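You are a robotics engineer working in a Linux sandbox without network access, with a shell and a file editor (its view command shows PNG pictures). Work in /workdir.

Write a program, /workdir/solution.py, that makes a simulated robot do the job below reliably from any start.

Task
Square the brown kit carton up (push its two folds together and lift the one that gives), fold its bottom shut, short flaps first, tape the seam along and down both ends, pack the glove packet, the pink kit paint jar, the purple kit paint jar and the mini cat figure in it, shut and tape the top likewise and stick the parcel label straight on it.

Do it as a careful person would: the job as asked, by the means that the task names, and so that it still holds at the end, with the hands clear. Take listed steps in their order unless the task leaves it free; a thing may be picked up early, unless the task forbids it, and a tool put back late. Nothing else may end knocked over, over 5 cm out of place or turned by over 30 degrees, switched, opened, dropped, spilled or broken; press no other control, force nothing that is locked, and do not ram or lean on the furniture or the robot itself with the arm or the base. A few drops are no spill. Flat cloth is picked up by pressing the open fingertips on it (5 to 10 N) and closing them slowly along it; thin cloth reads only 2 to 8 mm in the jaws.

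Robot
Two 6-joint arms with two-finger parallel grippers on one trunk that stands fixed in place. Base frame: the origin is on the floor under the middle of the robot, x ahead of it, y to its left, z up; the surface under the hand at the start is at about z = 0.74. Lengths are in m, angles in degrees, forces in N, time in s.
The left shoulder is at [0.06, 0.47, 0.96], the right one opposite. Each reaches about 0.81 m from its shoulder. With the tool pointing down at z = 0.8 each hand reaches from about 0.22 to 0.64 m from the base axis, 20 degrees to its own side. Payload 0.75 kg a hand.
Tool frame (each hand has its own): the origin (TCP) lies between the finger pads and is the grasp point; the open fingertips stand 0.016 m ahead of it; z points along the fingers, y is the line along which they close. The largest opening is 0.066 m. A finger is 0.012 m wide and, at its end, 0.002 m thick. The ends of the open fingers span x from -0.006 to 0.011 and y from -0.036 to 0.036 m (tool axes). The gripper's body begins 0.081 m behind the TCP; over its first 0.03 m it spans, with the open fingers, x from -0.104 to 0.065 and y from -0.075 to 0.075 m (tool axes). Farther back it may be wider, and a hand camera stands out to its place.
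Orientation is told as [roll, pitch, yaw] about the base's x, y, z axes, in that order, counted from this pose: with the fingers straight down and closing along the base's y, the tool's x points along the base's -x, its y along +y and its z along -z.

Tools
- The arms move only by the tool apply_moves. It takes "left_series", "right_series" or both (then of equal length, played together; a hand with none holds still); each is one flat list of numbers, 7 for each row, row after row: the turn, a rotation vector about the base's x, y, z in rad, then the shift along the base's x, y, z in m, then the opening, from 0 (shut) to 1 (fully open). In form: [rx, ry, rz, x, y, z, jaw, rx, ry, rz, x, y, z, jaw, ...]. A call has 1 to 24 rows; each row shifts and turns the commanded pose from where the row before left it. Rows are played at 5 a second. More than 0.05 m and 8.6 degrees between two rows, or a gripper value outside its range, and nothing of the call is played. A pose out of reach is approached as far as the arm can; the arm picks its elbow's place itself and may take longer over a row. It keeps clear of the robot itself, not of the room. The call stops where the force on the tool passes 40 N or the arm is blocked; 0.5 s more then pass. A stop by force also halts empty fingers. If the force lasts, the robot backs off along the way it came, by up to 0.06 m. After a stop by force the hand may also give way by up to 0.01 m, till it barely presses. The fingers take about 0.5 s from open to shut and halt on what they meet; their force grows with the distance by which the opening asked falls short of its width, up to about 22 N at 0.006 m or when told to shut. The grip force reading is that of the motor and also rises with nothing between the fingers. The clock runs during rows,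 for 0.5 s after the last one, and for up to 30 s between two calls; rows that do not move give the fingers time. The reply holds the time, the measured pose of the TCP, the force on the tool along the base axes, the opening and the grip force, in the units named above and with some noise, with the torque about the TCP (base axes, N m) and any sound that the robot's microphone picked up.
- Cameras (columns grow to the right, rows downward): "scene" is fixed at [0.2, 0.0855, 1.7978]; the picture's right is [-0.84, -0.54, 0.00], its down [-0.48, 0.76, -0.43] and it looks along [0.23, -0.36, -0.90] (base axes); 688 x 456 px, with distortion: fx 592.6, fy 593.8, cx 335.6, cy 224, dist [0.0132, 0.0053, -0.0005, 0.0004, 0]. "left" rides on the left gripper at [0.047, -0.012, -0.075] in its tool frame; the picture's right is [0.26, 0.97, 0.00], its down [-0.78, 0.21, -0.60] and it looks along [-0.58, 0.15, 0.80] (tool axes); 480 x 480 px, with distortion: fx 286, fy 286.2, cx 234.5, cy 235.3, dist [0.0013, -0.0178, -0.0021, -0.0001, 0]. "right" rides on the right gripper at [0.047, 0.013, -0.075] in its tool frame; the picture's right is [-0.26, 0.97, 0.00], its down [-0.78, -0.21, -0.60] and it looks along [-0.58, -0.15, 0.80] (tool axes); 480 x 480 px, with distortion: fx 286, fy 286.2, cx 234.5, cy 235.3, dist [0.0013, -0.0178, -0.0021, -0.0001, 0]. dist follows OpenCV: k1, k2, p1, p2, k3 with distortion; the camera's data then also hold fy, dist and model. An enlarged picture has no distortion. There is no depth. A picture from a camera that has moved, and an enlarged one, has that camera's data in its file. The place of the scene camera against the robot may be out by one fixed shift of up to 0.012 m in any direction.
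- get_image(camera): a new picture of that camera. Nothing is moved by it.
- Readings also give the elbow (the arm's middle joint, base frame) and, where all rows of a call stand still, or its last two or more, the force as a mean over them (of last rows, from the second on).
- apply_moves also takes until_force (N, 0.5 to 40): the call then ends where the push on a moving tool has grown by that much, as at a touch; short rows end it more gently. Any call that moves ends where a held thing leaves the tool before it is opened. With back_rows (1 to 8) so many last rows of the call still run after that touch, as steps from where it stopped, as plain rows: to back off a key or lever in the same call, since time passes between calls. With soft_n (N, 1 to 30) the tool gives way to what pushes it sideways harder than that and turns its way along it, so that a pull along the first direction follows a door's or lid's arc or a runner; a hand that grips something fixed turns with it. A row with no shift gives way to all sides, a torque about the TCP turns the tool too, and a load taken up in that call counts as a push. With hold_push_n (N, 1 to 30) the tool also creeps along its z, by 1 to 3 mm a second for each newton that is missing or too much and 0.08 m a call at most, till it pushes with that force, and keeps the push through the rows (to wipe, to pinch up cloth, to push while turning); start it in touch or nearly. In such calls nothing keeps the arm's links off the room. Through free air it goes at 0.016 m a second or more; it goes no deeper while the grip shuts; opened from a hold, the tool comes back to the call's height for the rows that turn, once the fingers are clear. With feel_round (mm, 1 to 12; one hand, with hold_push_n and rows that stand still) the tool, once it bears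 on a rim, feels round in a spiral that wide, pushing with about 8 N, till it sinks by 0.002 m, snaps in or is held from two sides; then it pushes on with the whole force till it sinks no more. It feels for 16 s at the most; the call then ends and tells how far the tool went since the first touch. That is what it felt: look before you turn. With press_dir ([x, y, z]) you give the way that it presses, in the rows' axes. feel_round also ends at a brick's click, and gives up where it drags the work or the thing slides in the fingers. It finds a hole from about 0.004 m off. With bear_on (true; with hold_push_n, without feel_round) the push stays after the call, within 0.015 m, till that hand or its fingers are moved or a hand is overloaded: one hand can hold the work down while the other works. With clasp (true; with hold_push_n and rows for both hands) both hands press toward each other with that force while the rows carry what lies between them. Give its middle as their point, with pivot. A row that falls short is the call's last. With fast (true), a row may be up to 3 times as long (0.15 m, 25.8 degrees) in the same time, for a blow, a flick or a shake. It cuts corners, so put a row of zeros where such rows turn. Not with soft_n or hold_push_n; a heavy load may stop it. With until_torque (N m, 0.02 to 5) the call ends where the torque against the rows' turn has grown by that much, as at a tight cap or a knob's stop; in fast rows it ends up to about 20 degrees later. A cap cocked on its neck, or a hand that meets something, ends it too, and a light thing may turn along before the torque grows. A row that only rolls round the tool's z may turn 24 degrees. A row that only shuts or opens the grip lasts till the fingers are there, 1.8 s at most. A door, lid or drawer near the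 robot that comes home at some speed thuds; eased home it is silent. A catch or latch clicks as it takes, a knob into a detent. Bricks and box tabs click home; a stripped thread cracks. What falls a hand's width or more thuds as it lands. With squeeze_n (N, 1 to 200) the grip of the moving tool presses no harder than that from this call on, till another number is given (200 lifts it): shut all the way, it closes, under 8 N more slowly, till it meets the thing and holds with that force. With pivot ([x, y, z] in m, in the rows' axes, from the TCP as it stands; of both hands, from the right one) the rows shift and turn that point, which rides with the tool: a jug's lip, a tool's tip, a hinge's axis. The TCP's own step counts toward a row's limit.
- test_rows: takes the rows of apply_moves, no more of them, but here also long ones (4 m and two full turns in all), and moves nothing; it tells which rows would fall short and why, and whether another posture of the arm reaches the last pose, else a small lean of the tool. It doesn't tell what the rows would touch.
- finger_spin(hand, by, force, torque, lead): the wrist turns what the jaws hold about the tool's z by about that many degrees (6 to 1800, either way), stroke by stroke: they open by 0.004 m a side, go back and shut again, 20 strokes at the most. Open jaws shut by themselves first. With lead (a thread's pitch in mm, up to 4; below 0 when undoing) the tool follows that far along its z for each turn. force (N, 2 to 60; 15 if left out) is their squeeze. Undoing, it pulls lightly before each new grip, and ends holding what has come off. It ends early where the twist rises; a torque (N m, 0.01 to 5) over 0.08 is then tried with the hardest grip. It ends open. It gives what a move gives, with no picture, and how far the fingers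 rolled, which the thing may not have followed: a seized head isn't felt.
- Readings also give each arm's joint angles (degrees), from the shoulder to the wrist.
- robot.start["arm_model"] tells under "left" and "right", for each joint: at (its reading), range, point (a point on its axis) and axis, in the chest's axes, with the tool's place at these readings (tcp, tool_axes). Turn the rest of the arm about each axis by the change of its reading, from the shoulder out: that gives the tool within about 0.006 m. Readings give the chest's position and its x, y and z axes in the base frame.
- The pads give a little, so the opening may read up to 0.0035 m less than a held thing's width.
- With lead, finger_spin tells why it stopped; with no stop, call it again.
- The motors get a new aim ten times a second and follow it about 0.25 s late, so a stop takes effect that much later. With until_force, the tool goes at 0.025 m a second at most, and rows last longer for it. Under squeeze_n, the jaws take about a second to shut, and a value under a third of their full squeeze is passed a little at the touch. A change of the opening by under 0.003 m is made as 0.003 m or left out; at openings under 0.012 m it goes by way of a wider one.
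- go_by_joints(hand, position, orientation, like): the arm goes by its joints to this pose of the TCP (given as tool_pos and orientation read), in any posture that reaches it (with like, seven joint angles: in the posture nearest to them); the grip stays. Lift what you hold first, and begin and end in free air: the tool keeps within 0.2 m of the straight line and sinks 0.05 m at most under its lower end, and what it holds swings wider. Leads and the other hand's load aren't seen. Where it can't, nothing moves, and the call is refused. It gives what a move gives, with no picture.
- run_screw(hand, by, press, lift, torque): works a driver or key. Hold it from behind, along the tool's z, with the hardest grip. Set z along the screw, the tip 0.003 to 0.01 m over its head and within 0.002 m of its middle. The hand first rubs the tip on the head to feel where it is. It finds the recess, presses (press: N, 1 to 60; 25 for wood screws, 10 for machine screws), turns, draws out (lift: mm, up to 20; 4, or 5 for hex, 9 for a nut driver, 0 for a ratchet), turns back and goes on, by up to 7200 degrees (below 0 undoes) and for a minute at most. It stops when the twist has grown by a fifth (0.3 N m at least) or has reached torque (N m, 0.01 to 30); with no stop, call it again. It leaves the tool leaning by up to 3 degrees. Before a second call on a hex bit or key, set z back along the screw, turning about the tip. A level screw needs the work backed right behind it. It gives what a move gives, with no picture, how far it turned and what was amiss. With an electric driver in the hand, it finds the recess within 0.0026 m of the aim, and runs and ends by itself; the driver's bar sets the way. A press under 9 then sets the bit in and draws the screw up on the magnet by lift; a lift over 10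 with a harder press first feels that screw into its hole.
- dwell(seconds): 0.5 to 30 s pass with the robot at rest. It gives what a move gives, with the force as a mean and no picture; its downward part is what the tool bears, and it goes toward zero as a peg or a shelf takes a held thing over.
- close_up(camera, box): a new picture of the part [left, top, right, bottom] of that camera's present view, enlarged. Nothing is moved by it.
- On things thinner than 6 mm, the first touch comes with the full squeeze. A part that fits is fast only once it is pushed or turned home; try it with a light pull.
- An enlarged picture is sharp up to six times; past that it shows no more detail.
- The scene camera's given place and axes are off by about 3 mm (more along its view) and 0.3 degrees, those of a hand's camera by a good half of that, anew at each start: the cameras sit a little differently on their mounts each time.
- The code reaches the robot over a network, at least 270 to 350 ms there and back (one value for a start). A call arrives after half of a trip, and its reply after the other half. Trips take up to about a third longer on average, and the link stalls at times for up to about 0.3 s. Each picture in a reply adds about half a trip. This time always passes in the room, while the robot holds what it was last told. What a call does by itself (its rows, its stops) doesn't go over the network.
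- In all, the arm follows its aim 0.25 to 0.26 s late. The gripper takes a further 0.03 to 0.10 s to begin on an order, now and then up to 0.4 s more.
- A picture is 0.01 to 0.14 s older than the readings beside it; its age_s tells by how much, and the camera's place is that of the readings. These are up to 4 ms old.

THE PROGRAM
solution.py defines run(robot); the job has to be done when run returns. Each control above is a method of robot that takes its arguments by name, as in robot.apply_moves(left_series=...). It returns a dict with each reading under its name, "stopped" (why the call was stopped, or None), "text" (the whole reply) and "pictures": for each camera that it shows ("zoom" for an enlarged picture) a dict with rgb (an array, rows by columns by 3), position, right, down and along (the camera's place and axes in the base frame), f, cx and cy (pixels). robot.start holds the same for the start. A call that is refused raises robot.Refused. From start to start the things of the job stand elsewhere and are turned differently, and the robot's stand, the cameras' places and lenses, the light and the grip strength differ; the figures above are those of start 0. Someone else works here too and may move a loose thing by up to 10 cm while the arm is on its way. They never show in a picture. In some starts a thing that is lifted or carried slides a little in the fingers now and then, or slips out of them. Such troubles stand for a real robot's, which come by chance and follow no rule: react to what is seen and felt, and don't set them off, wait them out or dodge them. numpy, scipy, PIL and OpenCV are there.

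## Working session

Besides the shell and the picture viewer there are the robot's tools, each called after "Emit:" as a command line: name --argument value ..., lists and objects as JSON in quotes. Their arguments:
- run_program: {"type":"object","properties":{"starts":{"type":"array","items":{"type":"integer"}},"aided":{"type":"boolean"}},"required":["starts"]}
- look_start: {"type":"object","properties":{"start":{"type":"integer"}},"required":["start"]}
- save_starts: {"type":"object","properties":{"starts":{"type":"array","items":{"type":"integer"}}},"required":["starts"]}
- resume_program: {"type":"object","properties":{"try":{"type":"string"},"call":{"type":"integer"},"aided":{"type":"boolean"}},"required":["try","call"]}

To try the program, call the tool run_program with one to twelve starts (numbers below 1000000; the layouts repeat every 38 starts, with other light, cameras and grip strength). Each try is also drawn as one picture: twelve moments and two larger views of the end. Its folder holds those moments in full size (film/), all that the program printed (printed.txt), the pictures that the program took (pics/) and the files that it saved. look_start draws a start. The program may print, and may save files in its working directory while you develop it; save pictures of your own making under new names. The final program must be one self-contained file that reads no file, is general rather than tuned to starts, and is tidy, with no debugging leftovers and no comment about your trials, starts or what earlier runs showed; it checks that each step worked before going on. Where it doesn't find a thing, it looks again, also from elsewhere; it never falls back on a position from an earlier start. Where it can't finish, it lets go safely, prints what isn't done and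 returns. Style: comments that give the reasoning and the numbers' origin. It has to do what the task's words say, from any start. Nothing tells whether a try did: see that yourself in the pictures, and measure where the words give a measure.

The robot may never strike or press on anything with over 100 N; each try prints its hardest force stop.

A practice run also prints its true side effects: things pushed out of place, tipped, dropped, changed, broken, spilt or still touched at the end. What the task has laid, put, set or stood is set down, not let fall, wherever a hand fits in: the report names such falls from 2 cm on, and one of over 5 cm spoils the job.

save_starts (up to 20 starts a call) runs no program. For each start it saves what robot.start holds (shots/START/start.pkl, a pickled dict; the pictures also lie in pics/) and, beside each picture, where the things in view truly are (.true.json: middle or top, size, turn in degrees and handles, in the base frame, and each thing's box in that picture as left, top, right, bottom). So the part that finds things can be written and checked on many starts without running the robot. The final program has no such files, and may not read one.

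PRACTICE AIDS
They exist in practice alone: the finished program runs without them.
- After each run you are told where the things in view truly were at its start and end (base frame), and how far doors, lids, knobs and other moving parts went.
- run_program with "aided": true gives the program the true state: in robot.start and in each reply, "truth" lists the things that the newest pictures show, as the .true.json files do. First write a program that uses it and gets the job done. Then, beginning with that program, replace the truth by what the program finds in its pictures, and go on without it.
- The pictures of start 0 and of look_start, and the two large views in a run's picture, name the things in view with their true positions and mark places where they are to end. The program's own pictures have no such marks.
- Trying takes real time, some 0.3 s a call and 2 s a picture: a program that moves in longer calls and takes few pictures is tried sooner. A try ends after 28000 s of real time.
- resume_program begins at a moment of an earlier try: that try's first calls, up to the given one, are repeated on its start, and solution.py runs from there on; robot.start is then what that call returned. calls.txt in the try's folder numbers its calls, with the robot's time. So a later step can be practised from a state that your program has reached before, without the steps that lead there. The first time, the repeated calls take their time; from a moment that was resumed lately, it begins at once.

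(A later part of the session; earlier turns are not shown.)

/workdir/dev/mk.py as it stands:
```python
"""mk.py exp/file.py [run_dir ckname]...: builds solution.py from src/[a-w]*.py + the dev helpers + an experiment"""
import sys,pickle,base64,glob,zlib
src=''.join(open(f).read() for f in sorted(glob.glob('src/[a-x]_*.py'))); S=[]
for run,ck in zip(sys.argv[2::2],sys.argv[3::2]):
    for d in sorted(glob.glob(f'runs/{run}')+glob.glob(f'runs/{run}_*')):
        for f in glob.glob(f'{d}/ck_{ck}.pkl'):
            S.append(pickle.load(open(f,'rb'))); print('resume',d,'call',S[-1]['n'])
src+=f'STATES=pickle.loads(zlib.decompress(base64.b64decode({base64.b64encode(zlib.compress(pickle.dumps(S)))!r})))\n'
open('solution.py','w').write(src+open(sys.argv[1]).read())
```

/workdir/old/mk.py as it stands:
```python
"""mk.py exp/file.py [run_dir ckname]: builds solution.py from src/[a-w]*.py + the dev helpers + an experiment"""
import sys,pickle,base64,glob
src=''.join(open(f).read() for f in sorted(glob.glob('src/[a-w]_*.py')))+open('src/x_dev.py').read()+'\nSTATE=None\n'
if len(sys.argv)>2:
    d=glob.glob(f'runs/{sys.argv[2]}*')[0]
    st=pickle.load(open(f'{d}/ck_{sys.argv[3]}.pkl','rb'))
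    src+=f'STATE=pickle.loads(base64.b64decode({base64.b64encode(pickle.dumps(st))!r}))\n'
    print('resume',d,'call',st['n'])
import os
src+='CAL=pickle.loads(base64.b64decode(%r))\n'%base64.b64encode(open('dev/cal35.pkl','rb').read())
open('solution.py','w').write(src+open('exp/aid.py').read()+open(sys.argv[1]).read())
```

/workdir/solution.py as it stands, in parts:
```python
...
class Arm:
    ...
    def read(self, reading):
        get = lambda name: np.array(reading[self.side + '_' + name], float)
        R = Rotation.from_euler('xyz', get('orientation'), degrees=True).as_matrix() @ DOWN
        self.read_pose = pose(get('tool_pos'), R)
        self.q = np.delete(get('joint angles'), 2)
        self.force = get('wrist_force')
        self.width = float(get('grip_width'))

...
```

```bash
cd /workdir; ls; ls src dev exp; wc -l src/*; cat exp/f3.py
```

```text
dev
exp
old
pics
runs
shots
solution.py
src
src_old
start0
v
dev:
boxshots.pkl
cal1.py
cal35.pkl
data.py
db.pkl
db.py
design.py
dry.py
ed.py
fit1.py
fit2.py
hm.py
last.sh
layouts.py
lib.py
logs.sh
mk.py
mont.py
plan.py
rect.py
rel.py
s1.py
s2.py
s3.py
s4.py
s5.py
v1.py
v2.py
v3.py
v4.py
v5.py

exp:
e1.py
e10.py
e11.py
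e12.py
e13.py
e14.py
e15.py
e16.py
e17.py
e18.py
e19.py
e2.py
e20.py
e21.py
e22.py
e23.py
e24.py
e25.py
e26.py
e27.py
e28.py
e29.py
e3.py
e30.py
e31.py
e32.py
e33.py
e34.py
e35.py
e36.py
e37.py
e38.py
e39.py
e4.py
e40.py
e41.py
e42.py
e43.py
e44.py
e5.py
e6.py
e7.py
e8.py
e9.py
f1.py
f2.py
f3.py
f4.py
f5.py
f6.py
f7.py
f8.py
f9.py

src:
a_geom.py
b_motion.py
c_vision.py
d_carton.py
e_eyes.py
f_sight.py
g_fold.py
h_pack.py
i_tape.py
j_open.py
k_job.py
x_dev.py
   278 src/a_geom.py
   262 src/b_motion.py
   279 src/c_vision.py
    88 src/d_carton.py
   270 src/e_eyes.py
   120 src/f_sight.py
   209 src/g_fold.py
   137 src/h_pack.py
   224 src/i_tape.py
   176 src/j_open.py
   165 src/k_job.py
   171 src/x_dev.py
  2379 total
def run(robot):
    b=Bot(robot,STATES); b.steps(*ALL)
```

```bash
cd /workdir; python3 dev/mk.py exp/f3.py; python3 -c "import ast;ast.parse(open('solution.py').read())"; cat src/x_dev.py
```

```text
import pickle,warnings,base64,itertools,zlib,sys,traceback
TOPCLASS=[c for c in list(globals().values()) if isinstance(c,type) and issubclass(c,Body)][-1]
warnings.simplefilter('ignore')
V=vec; P=itertools.product
def r3(v,n=3): return np.round(np.asarray(v,float),n).tolist() if n else np.round(v).astype(int).tolist()
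def mm(v): return r3(np.asarray(v)*1e3,0)
def log(*a):
    with open('log.txt','a') as f: print(*a,file=f)
def freeze(o):
    n=type(o).__name__
    if n=='View': return ('@',n,dict(K=o.K,given=o.given,T=o.T,free=np.ones(o.free.shape,np.uint8),side=None))
    if n in ('Arm','Tube','Box'): return ('@',n,freeze(o.__dict__))
    return {k:freeze(v) for k,v in o.items()} if isinstance(o,dict) else o
def thaw(o):
    if isinstance(o,tuple) and len(o)==3 and isinstance(o[0],str) and o[0]=='@':
        n=object.__new__(globals()[o[1]]); n.__dict__.update(thaw(o[2])); return n
    return {k:thaw(v) for k,v in o.items()} if isinstance(o,dict) else o
def true_tube(T):
    """T: name -> truth entry. The flat frame (6 dof) and the angle."""
    g=lambda k:T.get('brown kit carton '+k); W=[g(w+' wall')['now'] if w!='back' else 180-g('back wall')['now'] for w in ('left','right','back') if g(w+' wall')]
    if not W: return None
    a=np.mean(W); u=V(cos(a),0,sin(a)); n=V(-sin(a),0,cos(a)); M={'front':V(0.11,0,BOARD),'back':V(0.11,0,BOARD)+0.15*u,'left':V(0,0,BOARD)+0.075*u,'right':V(0.22,0,BOARD)+0.075*u}
    O={'back':Z,'left':n,'right':-n}; A=[];B=[]
    for w,p in M.items():
        h=0.051 if w in ('front','back') else 0.047
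        for end,s in (('top',1),('bottom',-1)):
            t=g(f'{w} {end} flap')
            if t: A.append(p+s*h*Y); B.append(t['pivot'])
        t=g(w+' wall')
        if t: A.append(p+O[w]*BOARD/2); B.append(t['centre'])
    if 'brown kit carton' in T: A.append(M['front']-Z*BOARD/2); B.append(T['brown kit carton']['centre'])
    if len(A)<4: return None
    A,B=np.array(A),np.array(B); R=Rotation.align_vectors(B-B.mean(0),A-A.mean(0))[0].as_matrix()
    return Tube(pose(B.mean(0)-R@A.mean(0),R),a)
def true_box(T,like,gauge):
    t=true_tube(T)
    if t is None: return None
    t.frame=gauge@t.frame
    if isinstance(like,Tube): return t
    b=t.as_box(); end='bottom'
    if b.frame[2,2]<0: b.frame=b.frame@pose((0,0,-HEIGHT),rot(Y,180)); b.skew=-b.skew; end='top'
    if b.frame[:3,0]@like.frame[:3,0]<0: b.frame=b.frame@pose(R=rot(Z,180))
    b.flaps=dict(like.flaps); b.seen=[]
    for w in ('front','back','left','right'):
        f=T.get(f'brown kit carton {w} {end} flap')
        if f: k=min(SIDES,key=lambda k:norm(b.hinge(k,0)[:3,3]-at(gauge,f['pivot']))); b.flaps[k]=f['now']; b.seen.append(k)
    return b
def show(b):
    if b is None: return 'none'
    K=b.frame; s=f"{mm(K[:3,3])} h{heading(K[:3,0]):.1f}"+(f" tilt{np.degrees(np.arccos(min(K[2,2],1))):.0f}" if K[2,2]<0.9995 else '')
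    return s+(f" a{b.angle:.1f}" if isinstance(b,Tube) else f" sk{b.skew:.1f} "+' '.join(f"{k[0]}{v:.0f}{'' if k in getattr(b,'seen',SIDES) else '?'}" for k,v in b.flaps.items()))
class Bot(TOPCLASS):
    cheat=False; verbose=False
    def __init__(s,robot,states=()):
        st=[x for x in states if abs(x['t']-robot.start['t'])<0.02] or ([min(states,key=lambda x:np.abs(x['arms']['left'][2]['q']-np.delete(robot.start['left_joint angles'],2)).sum())] if states and robot.start['t']>0 else [])
        if st:
            s.__dict__.update(thaw(st[0])); s.robot=robot; s.left,s.right=s.arms['left'],s.arms['right']; log('resumed',s.n); s.__dict__.setdefault('homes',{h:s.choose_home(h) for h in HANDS})
        else:
            s.n=0; s.t=0; s.truth={}; s.now={}; s.gauge=np.eye(4); s.done=[]; s.tag=''; TOPCLASS.__init__(s,robot); s.note(robot.start)
    def ck(s,name):
        pickle.dump(freeze({k:v for k,v in s.__dict__.items() if k not in ('robot','left','right','last','verbose','cheat')}),open(f'ck_{name}.pkl','wb')); open('cks.txt','a').write(f'{name} {s.n} {s.t:.0f}\n')
    def note(s,r):
        if r.get('truth') and r.get('pictures'):
            s.now={}
            for t in r['truth']: s.now[t['name']+('2' if t['name'] in s.now else '')]=t
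            s.truth.update(s.now)
        elif r.get('truth'):
            s.now={}
            for t in r['truth']: s.now[t['name']+('2' if t['name'] in s.now else '')]=t
    def call(s,name,**k):
        r=TOPCLASS.call(s,name,**k); s.n+=1; s.t=r.get('t',s.t); s.note(r); s.last=r
        extra=[l for l in r['text'].split('\n') if l and not l.startswith(('left_','right_','chest','t:','taken')) and 'joints allow' not in l and 'of its own' not in l and 'so far' not in l and ('heard' not in l or 'thud' in l) and l!=r['stopped']]
        if extra or r['stopped']: log(s.n,'!!',re.sub(r'stopped in|: the force on the tool passed its limit|\(the readings.*stop\)|; the commanded pose.*|hand|, approached as far as the arm can','',f"{r['stopped'] or ''} {extra or ''}"),s.where())
        for c,p in (r.get('pictures') or {}).items():
            p=dict(p,rgb=cv2.imencode('.png',np.asarray(p['rgb'],np.uint8))[1])
            pickle.dump(dict(pic=p,cam=k.get('camera'),state=freeze({k:v for k,v in s.__dict__.items() if k in ('arms','box','places','gauge','front','left_edge','overhead_fix','mounts','mount_fix','homes')}),truth=r.get('truth'),tag=s.where()),open(f'shot_{s.n:04d}.pkl','wb'))
        return r
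    def where(s):
        return '>'.join(dict.fromkeys(f.name for f in traceback.extract_stack() if hasattr(TOPCLASS,f.name) and f.name not in ('call','play','move','swing','look','look_down','find_box','best')))
    def tb(s): return true_box(s.now,s.box,s.gauge)
    def say(s,tag='',hands=HANDS):
        log(s.n,tag,*[f"{h[0].upper()}{mm(s.arms[h].lag)}w{s.arms[h].width*1e3:.1f}" for h in hands],show(s.tb()))
    def rate(s,*a,**k): s.found=TOPCLASS.rate(s,*a,**k); return s.found
    def best(s,side,make,*a,**k):
        o=TOPCLASS.best(s,side,make,*a,**k); s.rate(side,[make(*o)],*a[1:4])
        if s.verbose==1 or s.found[0]<0.004: log(s.n,'best',s.where(),side,[r3(x,2) if np.ndim(x)<2 else '.' for x in o],mm(s.found[0]))
        return o
    def trace(s,*a,**k):
        s.tr=True; r=TOPCLASS.trace(s,*a,**k); s.tr=False; return r
    def move(s,*a,**k):
        r=TOPCLASS.move(s,*a,**k)
        print(s.n,s.where(),*[f"{h[0].upper()}{mm(s.arms[h].lag)}w{s.arms[h].width*1e3:.1f}" for h in HANDS],show(s.tb()) if s.box else '',file=open('moves.txt','a'))
        return r
    def survey(s):
        TOPCLASS.survey(s); s.call('get_image',camera='scene'); t=true_tube(s.now)
        if t: s.gauge=s.box.frame@inv(standing(*t.frame[:2,3],TABLE,heading(t.frame[:3,0])))
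        log('flat',show(s.box),'gauge',mm(at(s.gauge,(0.4,-0.1,TABLE))-V(0.4,-0.1,TABLE)),f'{heading(s.gauge[:3,0]):.1f} edges {s.front:.3f} {s.left_edge:.3f}',*[f'{n[:4]}{s.off(n)}' for n in s.places if n!=LEAFLET])
    def true_place(s,name,like=None):
        like=s.places[name] if like is None else like
        key={PACKET:'glove packet',CAT:'mini cat figure',FEEDER:'parcel label',GUN:'red tape gun'}.get(name,'jar')
        L=[s.gauge@pose(t['centre'],rot(Z,t['yaw']))@pose((0.0365,0.009,0) if name==GUN else (0,0,0)) for k,t in s.now.items() if key in k and 'centre' in t]
        return min(L,key=lambda K:norm((K-like)[:3,3])) if L else None
    def off(s,name):
        K=s.true_place(name)
        return '?' if K is None else mm((s.places[name]-K)[:2,3])+([] if 'jar' in name else [round(wrap(heading(s.places[name][:3,0])-heading(K[:3,0]),180))])
    def check_place(s,side,name):
        r=TOPCLASS.check_place(s,side,name); (r is None or s.verbose==1 or name in (GUN,FEEDER) and max(np.abs(s.off(name)) if s.off(name)!='?' else [0])>3) and log(s.n,'check',name[:4],None if r is None else 'ok',s.off(name)); return r
    def find_again(s,name):
        TOPCLASS.find_again(s,name); log(s.n,'AGAIN',name,mm(s.places[name][:3,3]),s.off(name))
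    def carry(s,side,name,plan):
        r=TOPCLASS.carry(s,side,name,plan); (not r or s.verbose==1) and log(s.n,'carry',side,name[:4],r,mm(plan[2][:3,3]),'lean',round(np.degrees(np.arccos(min(1,-plan[0][2,2]))))); return r
    def report(s,t): log(s.n,'RETRY',t,traceback.format_exc().count('') and '>'.join(f.name for f in traceback.extract_tb(sys.exc_info()[2])[1:]))
    def find_box(s,**k):
        K=s.box.frame; est=dict(getattr(s.box,'flaps',{}))
        try: TOPCLASS.find_box(s,**k)
        finally:
            t=s.tb(); b=s.box; e=''
            if t:
                m=FLAT_MIDDLE if isinstance(b,Tube) else 0*X; d=(at(b.frame,m)-at(t.frame,m))[:2]; h=wrap(heading(b.frame[:3,0])-heading(t.frame[:3,0]))
                if norm(d)>0.003 or abs(h)>1.2: e+=f' ERR{mm(d)},{h:.1f}'
                e+=''.join(f' {n[0]}~{b.flaps[n]:.0f}' for n in est if abs(b.flaps[n]-t.flaps[n])>5)+(f' a~{b.angle:.0f}' if not est and abs(b.angle-t.angle)>5 else '')
                d=(t.frame-K)[:2,3]; h=wrap(heading(t.frame[:3,0])-heading(K[:3,0]))
                if norm(d)>0.008 or abs(h)>3: e+=f' moved{mm(d)},{h:.0f}'
            log(s.n,s.where().replace('>insist','').split('>')[-1][:9],re.sub(r', (7[34].|91.|84.)\]',']',show(t)+e).replace(', ',','))
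    def unbend(s,st,fl):
        t=s.tb(); TOPCLASS.unbend(s,st,fl)
        if s.verbose==1: log(s.n,'unbend',*[f'{n} est {abs(s.box.flaps[n])*1.445+17:.0f} true {t.flaps[n] if t else 0:.0f}' for n in fl.values()])
    def pin_ledge(s,w,h): r=TOPCLASS.pin_ledge(s,w,h); log(s.n,'pin',*w,f'h{h*1e3:.1f} miss {r*1e3:.1f} e{s.err*1e3:.0f}',mm(s.left.lag)); return r
    def feel_table(s,*a): s.err=TOPCLASS.feel_table(s,*a); return s.err
    def true_gun(s):
        t=s.now.get('red tape gun'); N=s.right.tcp@inv(GUN_HOLD)
        if not t: return None
        c,h=at(s.gauge,t['centre']),at(s.gauge,t['handles'][0])
        f=lambda p:np.r_[(N[:3,:3]@spin(p)@V(-.0936,-.0176,0)-(h-c))*1e3,np.degrees(np.arccos((N[:3,:3]@spin(p))[2,2]))-t['tilt'],p*0.01]
        p=least_squares(f,np.ones(3)*.1).x; R=N[:3,:3]@spin(p); s.inhand=p
        return pose(c+R@V(.0365,.009,0),R)
    def gunsay(s,tag='',face=None,file='log.txt'):
        log=lambda *a:print(*a,file=open(file,'a'))
        G=s.true_gun(); b=s.tb()
        if G is None or b is None: return log(s.n,tag,'?')
        N=s.right.tcp@inv(GUN_HOLD); p=at(inv(b.frame),at(G,ROLLER))
        if face: p=V((p-face[0])@face[1],p[1],(p-face[0])@face[2])
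        log(s.n,tag,mm(p),'in hand',r3(s.inhand,0),mm(at(inv(N),at(G,ROLLER))-ROLLER),'box',mm(at(inv(s.box.frame),b.frame[:3,3])))
    def sight_gun(s):
        r=TOPCLASS.sight_gun(s); G=s.true_gun(); log(s.n,f'sight {r:.2f} droop {-np.degrees(turn_between(GUN_HOLD,s.hold))[1]:.1f}','' if G is None else f'true {s.inhand[1]:.1f}'); return r
    def roll(s,face,along,slope,off):
        r=TOPCLASS.roll(s,face,along,slope,off); k='FSN'[[face is f for f in (FAR_END,SEAM,NEAR_END)].index(True)]
        if k in str(s.verbose): s.gunsay(f'{k} {along*1e3:.0f} {off*1e3:.0f} {r or ""}',face)
        s.gunsay(f'{k} {along*1e3:.0f} {off*1e3:.0f} {r or ""}',face,'rolls.txt')
        s.tag+=(' '+k if off>0.01 and s.tag[-1:]!=k else '')+''.join(f" {'' if x=='rip' else x}{along*1e3:.0f}" for x in r)
        if r and off<0.01 and 'red tape gun' in s.now and s.tb(): G=s.true_gun(); s.lat=getattr(s,'lat',[])+[(at(inv(s.tb().frame),at(G,ROLLER))[1]*1e3,s.inhand[2])]
        return r
    def tape(s):
        s.tag=''; s.lat=[]
        try: return TOPCLASS.tape(s)
        finally: log(s.n,'tape',re.sub(r'(?<=\d) (?=-?\d)',',',s.tag),*(['| lat,rot',r3(np.min(s.lat,0),0),r3(np.max(s.lat,0),0)] if s.lat else []))
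    def pack(s): TOPCLASS.pack(s); s.go_home(*HANDS); s.look_down(s.box.frame[:3,3],0.15); s.inbox()
    def stick_label(s):
        TOPCLASS.stick_label(s); t=s.now.get('parcel label'); K=s.tb().frame; log(s.n,'LABEL',t and (mm(at(inv(K)@s.gauge,t['centre'])),round(wrap(t['yaw']+heading(s.gauge[:3,0])-heading(K[:3,0])+90,180)-90*0),t['tilt']))
    def seal_bottom(s): s.seal()
    def seal_top(s): s.seal()
    def inbox(s):
        log(s.n,'in box',[(k[:5],mm(at(inv(s.box.frame)@s.gauge,V(*t['centre']))),round(wrap(t['yaw']-heading(s.box.frame[:3,0]),180)),t['tilt']) for k,t in s.now.items() if ('jar' in k or 'cat' in k or 'glove' in k) and 'centre' in t])
    def steps(s,*names):
        for n in names:
            if n in s.done: continue
            try: getattr(s,n)()
            except Exception as e: log('TROUBLE' if isinstance(e,Trouble) else 'ERROR',n,repr(e),'>'.join(f'{f.name}' for f in traceback.extract_tb(e.__traceback__)[1:]),'' if isinstance(e,Trouble) else traceback.extract_tb(e.__traceback__)[-1].line); s.call('get_image',camera='scene'); return False
            s.done.append(n); s.ck(n)
        return True
ALL='survey clear_table square_up shut_bottom seal_bottom swivel flip fill shut_top seal_top take_label stick_label'.split()
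```

Emit:
run_program --starts '[0,1,2,4,5,6,8,12,14,35]' --aided true

```text
start 0: the program ran to its end; ended at 639 s after 360 calls; force stops 0; side effects: none; picture: runs/107_start0/film.png
truly, at the start (base frame, m): brown kit carton middle [0.394, -0.225, 0.742], turned -93.0 degrees; glove packet middle [0.366, 0.15, 0.753], turned -45.0 degrees; brown kit carton inside top [0.349, -0.222, 0.818], turned -93.0 degrees; kit paint jar middle [0.597, -0.104, 0.765], turned -164.0 degrees; kit paint jar middle [0.449, 0.024, 0.765], turned -121.0 degrees; mini cat figure middle [0.365, -0.004, 0.778], turned 121.0 degrees; parcel label middle [0.599, 0.048, 0.815], turned -102.0 degrees; brown kit carton left bottom flap middle [0.311, -0.185, 0.748], turned to 0.0 degrees (shut 90.0, open 0.0); brown kit carton left wall middle [0.396, -0.19, 0.748], turned to 2.0 degrees (shut 90.0, open 0.0); label feeder middle [0.624, 0.043, 0.777], turned -102.0 degrees; brown kit carton front bottom flap middle [0.305, -0.22, 0.742], turned to 0.0 degrees (shut 90.0, open 0.0); brown kit carton left top flap middle [0.481, -0.194, 0.748], turned to 0.0 degrees (shut 90.0, open 0.0); brown kit carton back bottom flap middle [0.297, -0.369, 0.751], turned to 0.0 degrees (shut 90.0, open 0.0); brown kit carton back wall middle [0.386, -0.374, 0.751], turned to 178.0 degrees (shut 90.0, open 0.0); brown kit carton front top flap middle [0.483, -0.23, 0.742], turned to 0.0 degrees (shut 90.0, open 0.0); brown kit carton back top flap middle [0.474, -0.379, 0.751], turned to 0.0 degrees (shut 90.0, open 0.0)
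truly, at the end (base frame, m): brown kit carton middle [0.332, -0.202, 0.866], turned -60.0 degrees; brown kit carton inside top [0.398, -0.164, 0.911], turned -60.0 degrees; kit paint jar middle [0.501, 0.254, 0.765], turned -104.0 degrees; parcel label middle [0.599, 0.048, 0.815], turned -102.0 degrees; brown kit carton front bottom flap middle [0.358, -0.187, 0.94], turned to 53.0 degrees (shut 90.0, open 0.0); brown kit carton right bottom flap middle [0.436, -0.229, 0.908], turned to 98.0 degrees (shut 90.0, open 0.0); brown kit carton right wall middle [0.454, -0.263, 0.866], turned to 88.6 degrees (shut 90.0, open 0.0); brown kit carton back bottom flap middle [0.44, -0.144, 0.94], turned to 53.4 degrees (shut 90.0, open 0.0); brown kit carton front top flap middle [0.333, -0.201, 0.778], turned to 1.6 degrees (shut 90.0, open 0.0); red tape gun middle [0.413, -0.595, 0.769], turned 12.0 degrees; brown kit carton right top flap middle [0.454, -0.263, 0.782], turned to -0.0 degrees (shut 90.0, open 0.0); brown kit carton left bottom flap middle [0.362, -0.101, 0.909], turned to 96.8 degrees (shut 90.0, open 0.0); brown kit carton left wall middle [0.344, -0.068, 0.866], turned to 88.6 degrees (shut 90.0, open 0.0); brown kit carton back wall middle [0.467, -0.129, 0.866], turned to 91.4 degrees (shut 90.0, open 0.0); brown kit carton left top flap middle [0.344, -0.068, 0.782], turned to 0.0 degrees (shut 90.0, open 0.0); brown kit carton back top flap middle [0.466, -0.13, 0.778], turned to 2.1 degrees (shut 90.0, open 0.0)
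truly, parts that move: brown kit carton left bottom flap turns from 90 (shut) to 0 (open) degrees: 0 at the start, 0 to 160.1 on the way, 96.8 at the end; brown kit carton left wall turns from 90 (shut) to 0 (open) degrees: 2 at the start, 2 to 135 on the way, 88.6 at the end; brown kit carton front bottom flap turns from 90 (shut) to 0 (open) degrees: 0 at the start, -8 to 90.5 on the way, 53 at the end; brown kit carton left top flap turns from 90 (shut) to 0 (open) degrees: 0 at the start, 0 to 0 on the way, 0 at the end; brown kit carton back bottom flap turns from 90 (shut) to 0 (open) degrees: 0 at the start, -5 to 90.6 on the way, 53.4 at the end; brown kit carton back wall turns from 90 (shut) to 0 (open) degrees: 178 at the start, 45 to 178 on the way, 91.4 at the end; brown kit carton front top flap turns from 90 (shut) to 0 (open) degrees: 0 at the start, -1.7 to 13.4 on the way, 1.6 at the end; brown kit carton back top flap turns from 90 (shut) to 0 (open) degrees: 0 at the start, 0 to 13.7 on the way, 2.1 at the end

start 1: the program ran to its end; ended at 742 s after 385 calls; force stops 0; side effects: none; picture: runs/107_start1/film.png
truly, at the start (base frame, m): brown kit carton middle [0.492, -0.237, 0.742], turned -112.0 degrees; glove packet middle [0.354, 0.099, 0.753], turned 71.0 degrees; brown kit carton inside top [0.45, -0.22, 0.818], turned -112.0 degrees; kit paint jar middle [0.335, -0.077, 0.765], turned -112.0 degrees; kit paint jar middle [0.38, 0.191, 0.765], turned -3.0 degrees; mini cat figure middle [0.491, 0.069, 0.778], turned 104.0 degrees; parcel label middle [0.483, 0.2, 0.815], turned -108.0 degrees; brown kit carton back bottom flap middle [0.354, -0.343, 0.751], turned to 0.0 degrees (shut 90.0, open 0.0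); brown kit carton front bottom flap middle [0.409, -0.204, 0.742], turned to 0.0 degrees (shut 90.0, open 0.0); brown kit carton left bottom flap middle [0.426, -0.173, 0.748], turned to 0.0 degrees (shut 90.0, open 0.0); label feeder middle [0.507, 0.192, 0.777], turned -108.0 degrees; brown kit carton back wall middle [0.437, -0.376, 0.751], turned to 178.0 degrees (shut 90.0, open 0.0); brown kit carton left wall middle [0.505, -0.204, 0.748], turned to 2.0 degrees (shut 90.0, open 0.0); brown kit carton back top flap middle [0.52, -0.409, 0.751], turned to 0.0 degrees (shut 90.0, open 0.0); brown kit carton left top flap middle [0.584, -0.235, 0.748], turned to 0.0 degrees (shut 90.0, open 0.0); brown kit carton front top flap middle [0.575, -0.269, 0.742], turned to 0.0 degrees (shut 90.0, open 0.0)
truly, at the end (base frame, m): brown kit carton middle [0.331, -0.205, 0.866], turned -56.0 degrees; glove packet middle [0.42, 0.355, 0.753], turned -179.0 degrees; kit paint jar middle [0.603, 0.379, 0.765], turned -1.0 degrees; kit paint jar middle [0.38, 0.191, 0.765], turned -3.0 degrees; parcel label middle [0.483, 0.2, 0.815], turned -108.0 degrees; brown kit carton front bottom flap middle [0.332, -0.204, 0.955], turned to 1.7 degrees (shut 90.0, open 0.0); brown kit carton right bottom flap middle [0.439, -0.226, 0.91], turned to 94.7 degrees (shut 90.0, open 0.0); brown kit carton back bottom flap middle [0.437, -0.142, 0.94], turned to 52.9 degrees (shut 90.0, open 0.0); brown kit carton front top flap middle [0.332, -0.204, 0.778], turned to 1.1 degrees (shut 90.0, open 0.0); brown kit carton right top flap middle [0.458, -0.258, 0.782], turned to 1.3 degrees (shut 90.0, open 0.0); brown kit carton left bottom flap middle [0.355, -0.104, 0.91], turned to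 94.4 degrees (shut 90.0, open 0.0); brown kit carton back wall middle [0.463, -0.125, 0.866], turned to 92.6 degrees (shut 90.0, open 0.0); brown kit carton left wall middle [0.335, -0.072, 0.866], turned to 87.4 degrees (shut 90.0, open 0.0); red tape gun middle [0.545, -0.609, 0.769], turned 3.0 degrees; brown kit carton back top flap middle [0.46, -0.127, 0.778], turned to 4.4 degrees (shut 90.0, open 0.0); brown kit carton left top flap middle [0.336, -0.073, 0.782], turned to 1.1 degrees (shut 90.0, open 0.0)
truly, parts that move: brown kit carton back bottom flap turns from 90 (shut) to 0 (open) degrees: 0 at the start, -6.1 to 90.4 on the way, 52.9 at the end; brown kit carton front bottom flap turns from 90 (shut) to 0 (open) degrees: 0 at the start, -7.9 to 15.3 on the way, 1.7 at the end; brown kit carton left bottom flap turns from 90 (shut) to 0 (open) degrees: 0 at the start, -0.1 to 156.5 on the way, 94.4 at the end; brown kit carton back wall turns from 90 (shut) to 0 (open) degrees: 178 at the start, 45 to 178 on the way, 92.6 at the end; brown kit carton left wall turns from 90 (shut) to 0 (open) degrees: 2 at the start, 2 to 135 on the way, 87.4 at the end; brown kit carton back top flap turns from 90 (shut) to 0 (open) degrees: 0 at the start, 0 to 12.8 on the way, 4.4 at the end; brown kit carton left top flap turns from 90 (shut) to 0 (open) degrees: 0 at the start, 0 to 1.8 on the way, 1.1 at the end; brown kit carton front top flap turns from 90 (shut) to 0 (open) degrees: 0 at the start, -3.9 to 5.7 on the way, 1.1 at the end

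start 2: the program ran to its end; ended at 591 s after 314 calls; force stops 0; side effects: none; picture: runs/107_start2/film.png
truly, at the start (base frame, m): brown kit carton middle [0.441, -0.138, 0.742], turned -67.0 degrees; glove packet middle [0.371, 0.073, 0.753], turned -167.0 degrees; brown kit carton inside top [0.4, -0.155, 0.818], turned -67.0 degrees; kit paint jar middle [0.451, 0.357, 0.765], turned 67.0 degrees; kit paint jar middle [0.526, 0.165, 0.765], turned 108.0 degrees; mini cat figure middle [0.541, 0.087, 0.778], turned 166.0 degrees; parcel label middle [0.653, 0.187, 0.815], turned -104.0 degrees; brown kit carton left bottom flap middle [0.349, -0.139, 0.748], turned to 0.0 degrees (shut 90.0, open 0.0); brown kit carton front bottom flap middle [0.359, -0.173, 0.742], turned to 0.0 degrees (shut 90.0, open 0.0); brown kit carton left wall middle [0.427, -0.106, 0.748], turned to 2.0 degrees (shut 90.0, open 0.0); brown kit carton back bottom flap middle [0.418, -0.311, 0.751], turned to 0.0 degrees (shut 90.0, open 0.0); brown kit carton left top flap middle [0.505, -0.072, 0.748], turned to 0.0 degrees (shut 90.0, open 0.0); brown kit carton front top flap middle [0.523, -0.103, 0.742], turned to 0.0 degrees (shut 90.0, open 0.0); brown kit carton back wall middle [0.5, -0.276, 0.751], turned to 178.0 degrees (shut 90.0, open 0.0); brown kit carton back top flap middle [0.582, -0.241, 0.751], turned to 0.0 degrees (shut 90.0, open 0.0); label feeder middle [0.678, 0.18, 0.777], turned -104.0 degrees
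truly, at the end (base frame, m): brown kit carton middle [0.334, -0.197, 0.866], turned -58.0 degrees; glove packet middle [0.559, 0.45, 0.753], turned -180.0 degrees; brown kit carton inside top [0.399, -0.156, 0.911], turned -58.0 degrees; kit paint jar middle [0.451, 0.357, 0.765], turned 67.0 degrees; kit paint jar middle [0.372, 0.45, 0.765], turned 148.0 degrees; mini cat figure middle [0.454, 0.446, 0.778], turned 2.0 degrees; parcel label middle [0.653, 0.187, 0.815], turned -104.0 degrees; brown kit carton front bottom flap middle [0.36, -0.18, 0.94], turned to 53.1 degrees (shut 90.0, open 0.0); brown kit carton right bottom flap middle [0.44, -0.219, 0.909], turned to 96.0 degrees (shut 90.0, open 0.0); brown kit carton right wall middle [0.46, -0.252, 0.866], turned to 88.3 degrees (shut 90.0, open 0.0); brown kit carton back bottom flap middle [0.44, -0.135, 0.94], turned to 53.4 degrees (shut 90.0, open 0.0); brown kit carton front top flap middle [0.334, -0.196, 0.778], turned to 0.6 degrees (shut 90.0, open 0.0); brown kit carton right top flap middle [0.459, -0.252, 0.782], turned to 1.3 degrees (shut 90.0, open 0.0); brown kit carton left bottom flap middle [0.36, -0.095, 0.908], turned to 97.4 degrees (shut 90.0, open 0.0); red tape gun middle [0.484, -0.551, 0.769], turned 9.0 degrees; brown kit carton left wall middle [0.34, -0.063, 0.866], turned to 88.3 degrees (shut 90.0, open 0.0)
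truly, parts that move: brown kit carton left bottom flap turns from 90 (shut) to 0 (open) degrees: 0 at the start, 0 to 161.1 on the way, 97.4 at the end; brown kit carton front bottom flap turns from 90 (shut) to 0 (open) degrees: 0 at the start, -6.2 to 90.5 on the way, 53.1 at the end; brown kit carton left wall turns from 90 (shut) to 0 (open) degrees: 2 at the start, 2 to 135 on the way, 88.3 at the end; brown kit carton back bottom flap turns from 90 (shut) to 0 (open) degrees: 0 at the start, -3.6 to 90.5 on the way, 53.4 at the end; brown kit carton left top flap turns from 90 (shut) to 0 (open) degrees: 0 at the start, 0 to 0.9 on the way, 0.8 at the end; brown kit carton front top flap turns from 90 (shut) to 0 (open) degrees: 0 at the start, -4.3 to 3.9 on the way, 0.6 at the end; brown kit carton back wall turns from 90 (shut) to 0 (open) degrees: 178 at the start, 45 to 178 on the way, 91.7 at the end; brown kit carton back top flap turns from 90 (shut) to 0 (open) degrees: 0 at the start, 0 to 9.8 on the way, 2.1 at the end

start 4: the program ran to its end; ended at 844 s after 460 calls; force stops 1, the hardest at 46 N; side effects: none; picture: runs/107_start4/film.png
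truly, at the start (base frame, m): glove packet middle [0.406, 0.068, 0.753], turned -18.0 degrees; brown kit carton inside top [0.427, -0.156, 0.818], turned -118.0 degrees; kit paint jar middle [0.506, 0.037, 0.765], turned -179.0 degrees; kit paint jar middle [0.345, 0.178, 0.765], turned 126.0 degrees; mini cat figure middle [0.316, 0.018, 0.778], turned 3.0 degrees; parcel label middle [0.479, 0.243, 0.815], turned -89.0 degrees; label feeder middle [0.505, 0.243, 0.777], turned -89.0 degrees; brown kit carton left bottom flap middle [0.408, -0.106, 0.748], turned to 0.0 degrees (shut 90.0, open 0.0); brown kit carton front bottom flap middle [0.388, -0.136, 0.742], turned to 0.0 degrees (shut 90.0, open 0.0); brown kit carton back bottom flap middle [0.319, -0.268, 0.751], turned to 0.0 degrees (shut 90.0, open 0.0); brown kit carton left wall middle [0.483, -0.146, 0.748], turned to 2.0 degrees (shut 90.0, open 0.0); brown kit carton back wall middle [0.397, -0.31, 0.751], turned to 178.0 degrees (shut 90.0, open 0.0); brown kit carton left top flap middle [0.558, -0.185, 0.748], turned to 0.0 degrees (shut 90.0, open 0.0); brown kit carton front top flap middle [0.545, -0.218, 0.742], turned to 0.0 degrees (shut 90.0, open 0.0); brown kit carton back top flap middle [0.476, -0.351, 0.751], turned to 0.0 degrees (shut 90.0, open 0.0)
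truly, at the end (base frame, m): brown kit carton middle [0.327, -0.201, 0.866], turned -56.0 degrees; glove packet middle [0.336, 0.405, 0.753], turned 1.0 degrees; brown kit carton inside top [0.39, -0.157, 0.911], turned -56.0 degrees; kit paint jar middle [0.445, 0.429, 0.765], turned 79.0 degrees; kit paint jar middle [0.345, 0.178, 0.765], turned 126.0 degrees; mini cat figure middle [0.529, 0.428, 0.778], turned 53.0 degrees; parcel label middle [0.479, 0.243, 0.815], turned -89.0 degrees; brown kit carton front bottom flap middle [0.326, -0.201, 0.955], turned to -1.4 degrees (shut 90.0, open 0.0); brown kit carton right bottom flap middle [0.435, -0.221, 0.907], turned to 98.5 degrees (shut 90.0, open 0.0); brown kit carton right wall middle [0.455, -0.253, 0.866], turned to 87.4 degrees (shut 90.0, open 0.0); brown kit carton back bottom flap middle [0.432, -0.137, 0.94], turned to 53.0 degrees (shut 90.0, open 0.0); brown kit carton front top flap middle [0.327, -0.201, 0.778], turned to 0.2 degrees (shut 90.0, open 0.0); brown kit carton right top flap middle [0.455, -0.253, 0.781], turned to 0.4 degrees (shut 90.0, open 0.0); brown kit carton left bottom flap middle [0.349, -0.1, 0.914], turned to 89.1 degrees (shut 90.0, open 0.0); label feeder middle [0.505, 0.243, 0.777], turned -89.0 degrees; brown kit carton back wall middle [0.457, -0.12, 0.866], turned to 92.6 degrees (shut 90.0, open 0.0)
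truly, parts that move: brown kit carton left bottom flap turns from 90 (shut) to 0 (open) degrees: 0 at the start, 0 to 147.9 on the way, 89.1 at the end; brown kit carton front bottom flap turns from 90 (shut) to 0 (open) degrees: 0 at the start, -7 to 12.4 on the way, -1.4 at the end; brown kit carton back bottom flap turns from 90 (shut) to 0 (open) degrees: 0 at the start, -3.5 to 90.6 on the way, 53 at the end; brown kit carton left wall turns from 90 (shut) to 0 (open) degrees: 2 at the start, 2 to 135 on the way, 87.4 at the end; brown kit carton back wall turns from 90 (shut) to 0 (open) degrees: 178 at the start, 45 to 178 on the way, 92.6 at the end; brown kit carton left top flap turns from 90 (shut) to 0 (open) degrees: 0 at the start, -0.3 to 0.2 on the way, -0.3 at the end; brown kit carton front top flap turns from 90 (shut) to 0 (open) degrees: 0 at the start, -8.5 to 11.7 on the way, 0.2 at the end; brown kit carton back top flap turns from 90 (shut) to 0 (open) degrees: 0 at the start, 0 to 17.1 on the way, 17.1 at the end

start 5: the program ran to its end; ended at 707 s after 387 calls; force stops 0; side effects: none; picture: runs/107_start5/film.png
truly, at the start (base frame, m): brown kit carton middle [0.424, -0.156, 0.742], turned -90.0 degrees; glove packet middle [0.295, 0.053, 0.753], turned 60.0 degrees; brown kit carton inside top [0.379, -0.155, 0.818], turned -90.0 degrees; kit paint jar middle [0.433, 0.094, 0.765], turned -130.0 degrees; kit paint jar middle [0.581, -0.019, 0.765], turned 121.0 degrees; mini cat figure middle [0.489, 0.275, 0.778], turned 71.0 degrees; parcel label middle [0.6, 0.133, 0.815], turned -95.0 degrees; brown kit carton back bottom flap middle [0.335, -0.305, 0.751], turned to 0.0 degrees (shut 90.0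, open 0.0); brown kit carton front bottom flap middle [0.335, -0.155, 0.742], turned to 0.0 degrees (shut 90.0, open 0.0); brown kit carton back wall middle [0.424, -0.305, 0.751], turned to 178.0 degrees (shut 90.0, open 0.0); brown kit carton left bottom flap middle [0.339, -0.12, 0.748], turned to 0.0 degrees (shut 90.0, open 0.0); brown kit carton left wall middle [0.424, -0.12, 0.748], turned to 2.0 degrees (shut 90.0, open 0.0); brown kit carton back top flap middle [0.512, -0.306, 0.751], turned to 0.0 degrees (shut 90.0, open 0.0); brown kit carton front top flap middle [0.513, -0.156, 0.742], turned to 0.0 degrees (shut 90.0, open 0.0); brown kit carton left top flap middle [0.509, -0.121, 0.748], turned to 0.0 degrees (shut 90.0, open 0.0)
truly, at the end (base frame, m): brown kit carton middle [0.378, -0.169, 0.866], turned -64.0 degrees; glove packet middle [0.443, 0.405, 0.753], turned -180.0 degrees; brown kit carton inside top [0.447, -0.135, 0.911], turned -64.0 degrees; kit paint jar middle [0.559, 0.429, 0.765], turned -140.0 degrees; mini cat figure middle [0.489, 0.275, 0.778], turned 71.0 degrees; parcel label middle [0.6, 0.133, 0.815], turned -95.0 degrees; brown kit carton front bottom flap middle [0.379, -0.169, 0.955], turned to 1.5 degrees (shut 90.0, open 0.0); brown kit carton right bottom flap middle [0.483, -0.204, 0.908], turned to 98.4 degrees (shut 90.0, open 0.0); brown kit carton right wall middle [0.498, -0.238, 0.866], turned to 87.4 degrees (shut 90.0, open 0.0); brown kit carton front top flap middle [0.378, -0.17, 0.778], turned to -1.3 degrees (shut 90.0, open 0.0); brown kit carton left wall middle [0.399, -0.038, 0.866], turned to 87.4 degrees (shut 90.0, open 0.0); brown kit carton right top flap middle [0.498, -0.238, 0.782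], turned to -0.0 degrees (shut 90.0, open 0.0); brown kit carton back bottom flap middle [0.491, -0.12, 0.94], turned to 53.4 degrees (shut 90.0, open 0.0); red tape gun middle [0.476, -0.598, 0.769], turned 19.0 degrees; brown kit carton left bottom flap middle [0.414, -0.072, 0.908], turned to 98.5 degrees (shut 90.0, open 0.0); brown kit carton left top flap middle [0.399, -0.038, 0.782], turned to 0.0 degrees (shut 90.0, open 0.0)
truly, parts that move: brown kit carton back bottom flap turns from 90 (shut) to 0 (open) degrees: 0 at the start, -3.6 to 90.6 on the way, 53.4 at the end; brown kit carton front bottom flap turns from 90 (shut) to 0 (open) degrees: 0 at the start, -6.2 to 9.2 on the way, 1.5 at the end; brown kit carton back wall turns from 90 (shut) to 0 (open) degrees: 178 at the start, 45 to 178 on the way, 92.6 at the end; brown kit carton left bottom flap turns from 90 (shut) to 0 (open) degrees: 0 at the start, 0 to 158.2 on the way, 98.5 at the end; brown kit carton left wall turns from 90 (shut) to 0 (open) degrees: 2 at the start, 2 to 135 on the way, 87.4 at the end; brown kit carton back top flap turns from 90 (shut) to 0 (open) degrees: 0 at the start, 0 to 11.2 on the way, 11.2 at the end; brown kit carton front top flap turns from 90 (shut) to 0 (open) degrees: 0 at the start, -1.9 to 8.6 on the way, -1.3 at the end; brown kit carton left top flap turns from 90 (shut) to 0 (open) degrees: 0 at the start, 0 to 0 on the way, 0 at the end

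start 6: the program ran to its end; ended at 537 s after 276 calls; force stops 0; side effects: none; picture: runs/107_start6/film.png
truly, at the start (base frame, m): brown kit carton middle [0.396, -0.014, 0.742], turned -108.0 degrees; glove packet middle [0.352, 0.351, 0.753], turned 67.0 degrees; brown kit carton inside top [0.354, -0.001, 0.818], turned -108.0 degrees; kit paint jar middle [0.338, 0.231, 0.765], turned 96.0 degrees; kit paint jar middle [0.474, 0.252, 0.765], turned -142.0 degrees; mini cat figure middle [0.442, 0.174, 0.778], turned -100.0 degrees; parcel label middle [0.602, 0.171, 0.815], turned -111.0 degrees; brown kit carton left wall middle [0.407, 0.019, 0.748], turned to 2.0 degrees (shut 90.0, open 0.0); brown kit carton front bottom flap middle [0.311, 0.013, 0.742], turned to 0.0 degrees (shut 90.0, open 0.0); brown kit carton back wall middle [0.351, -0.157, 0.751], turned to 178.0 degrees (shut 90.0, open 0.0); brown kit carton left bottom flap middle [0.326, 0.045, 0.748], turned to 0.0 degrees (shut 90.0, open 0.0); brown kit carton back bottom flap middle [0.266, -0.13, 0.751], turned to 0.0 degrees (shut 90.0, open 0.0); brown kit carton front top flap middle [0.481, -0.041, 0.742], turned to 0.0 degrees (shut 90.0, open 0.0); brown kit carton left top flap middle [0.488, -0.006, 0.748], turned to 0.0 degrees (shut 90.0, open 0.0); brown kit carton back top flap middle [0.435, -0.184, 0.751], turned to 0.0 degrees (shut 90.0, open 0.0); label feeder middle [0.627, 0.162, 0.777], turned -111.0 degrees
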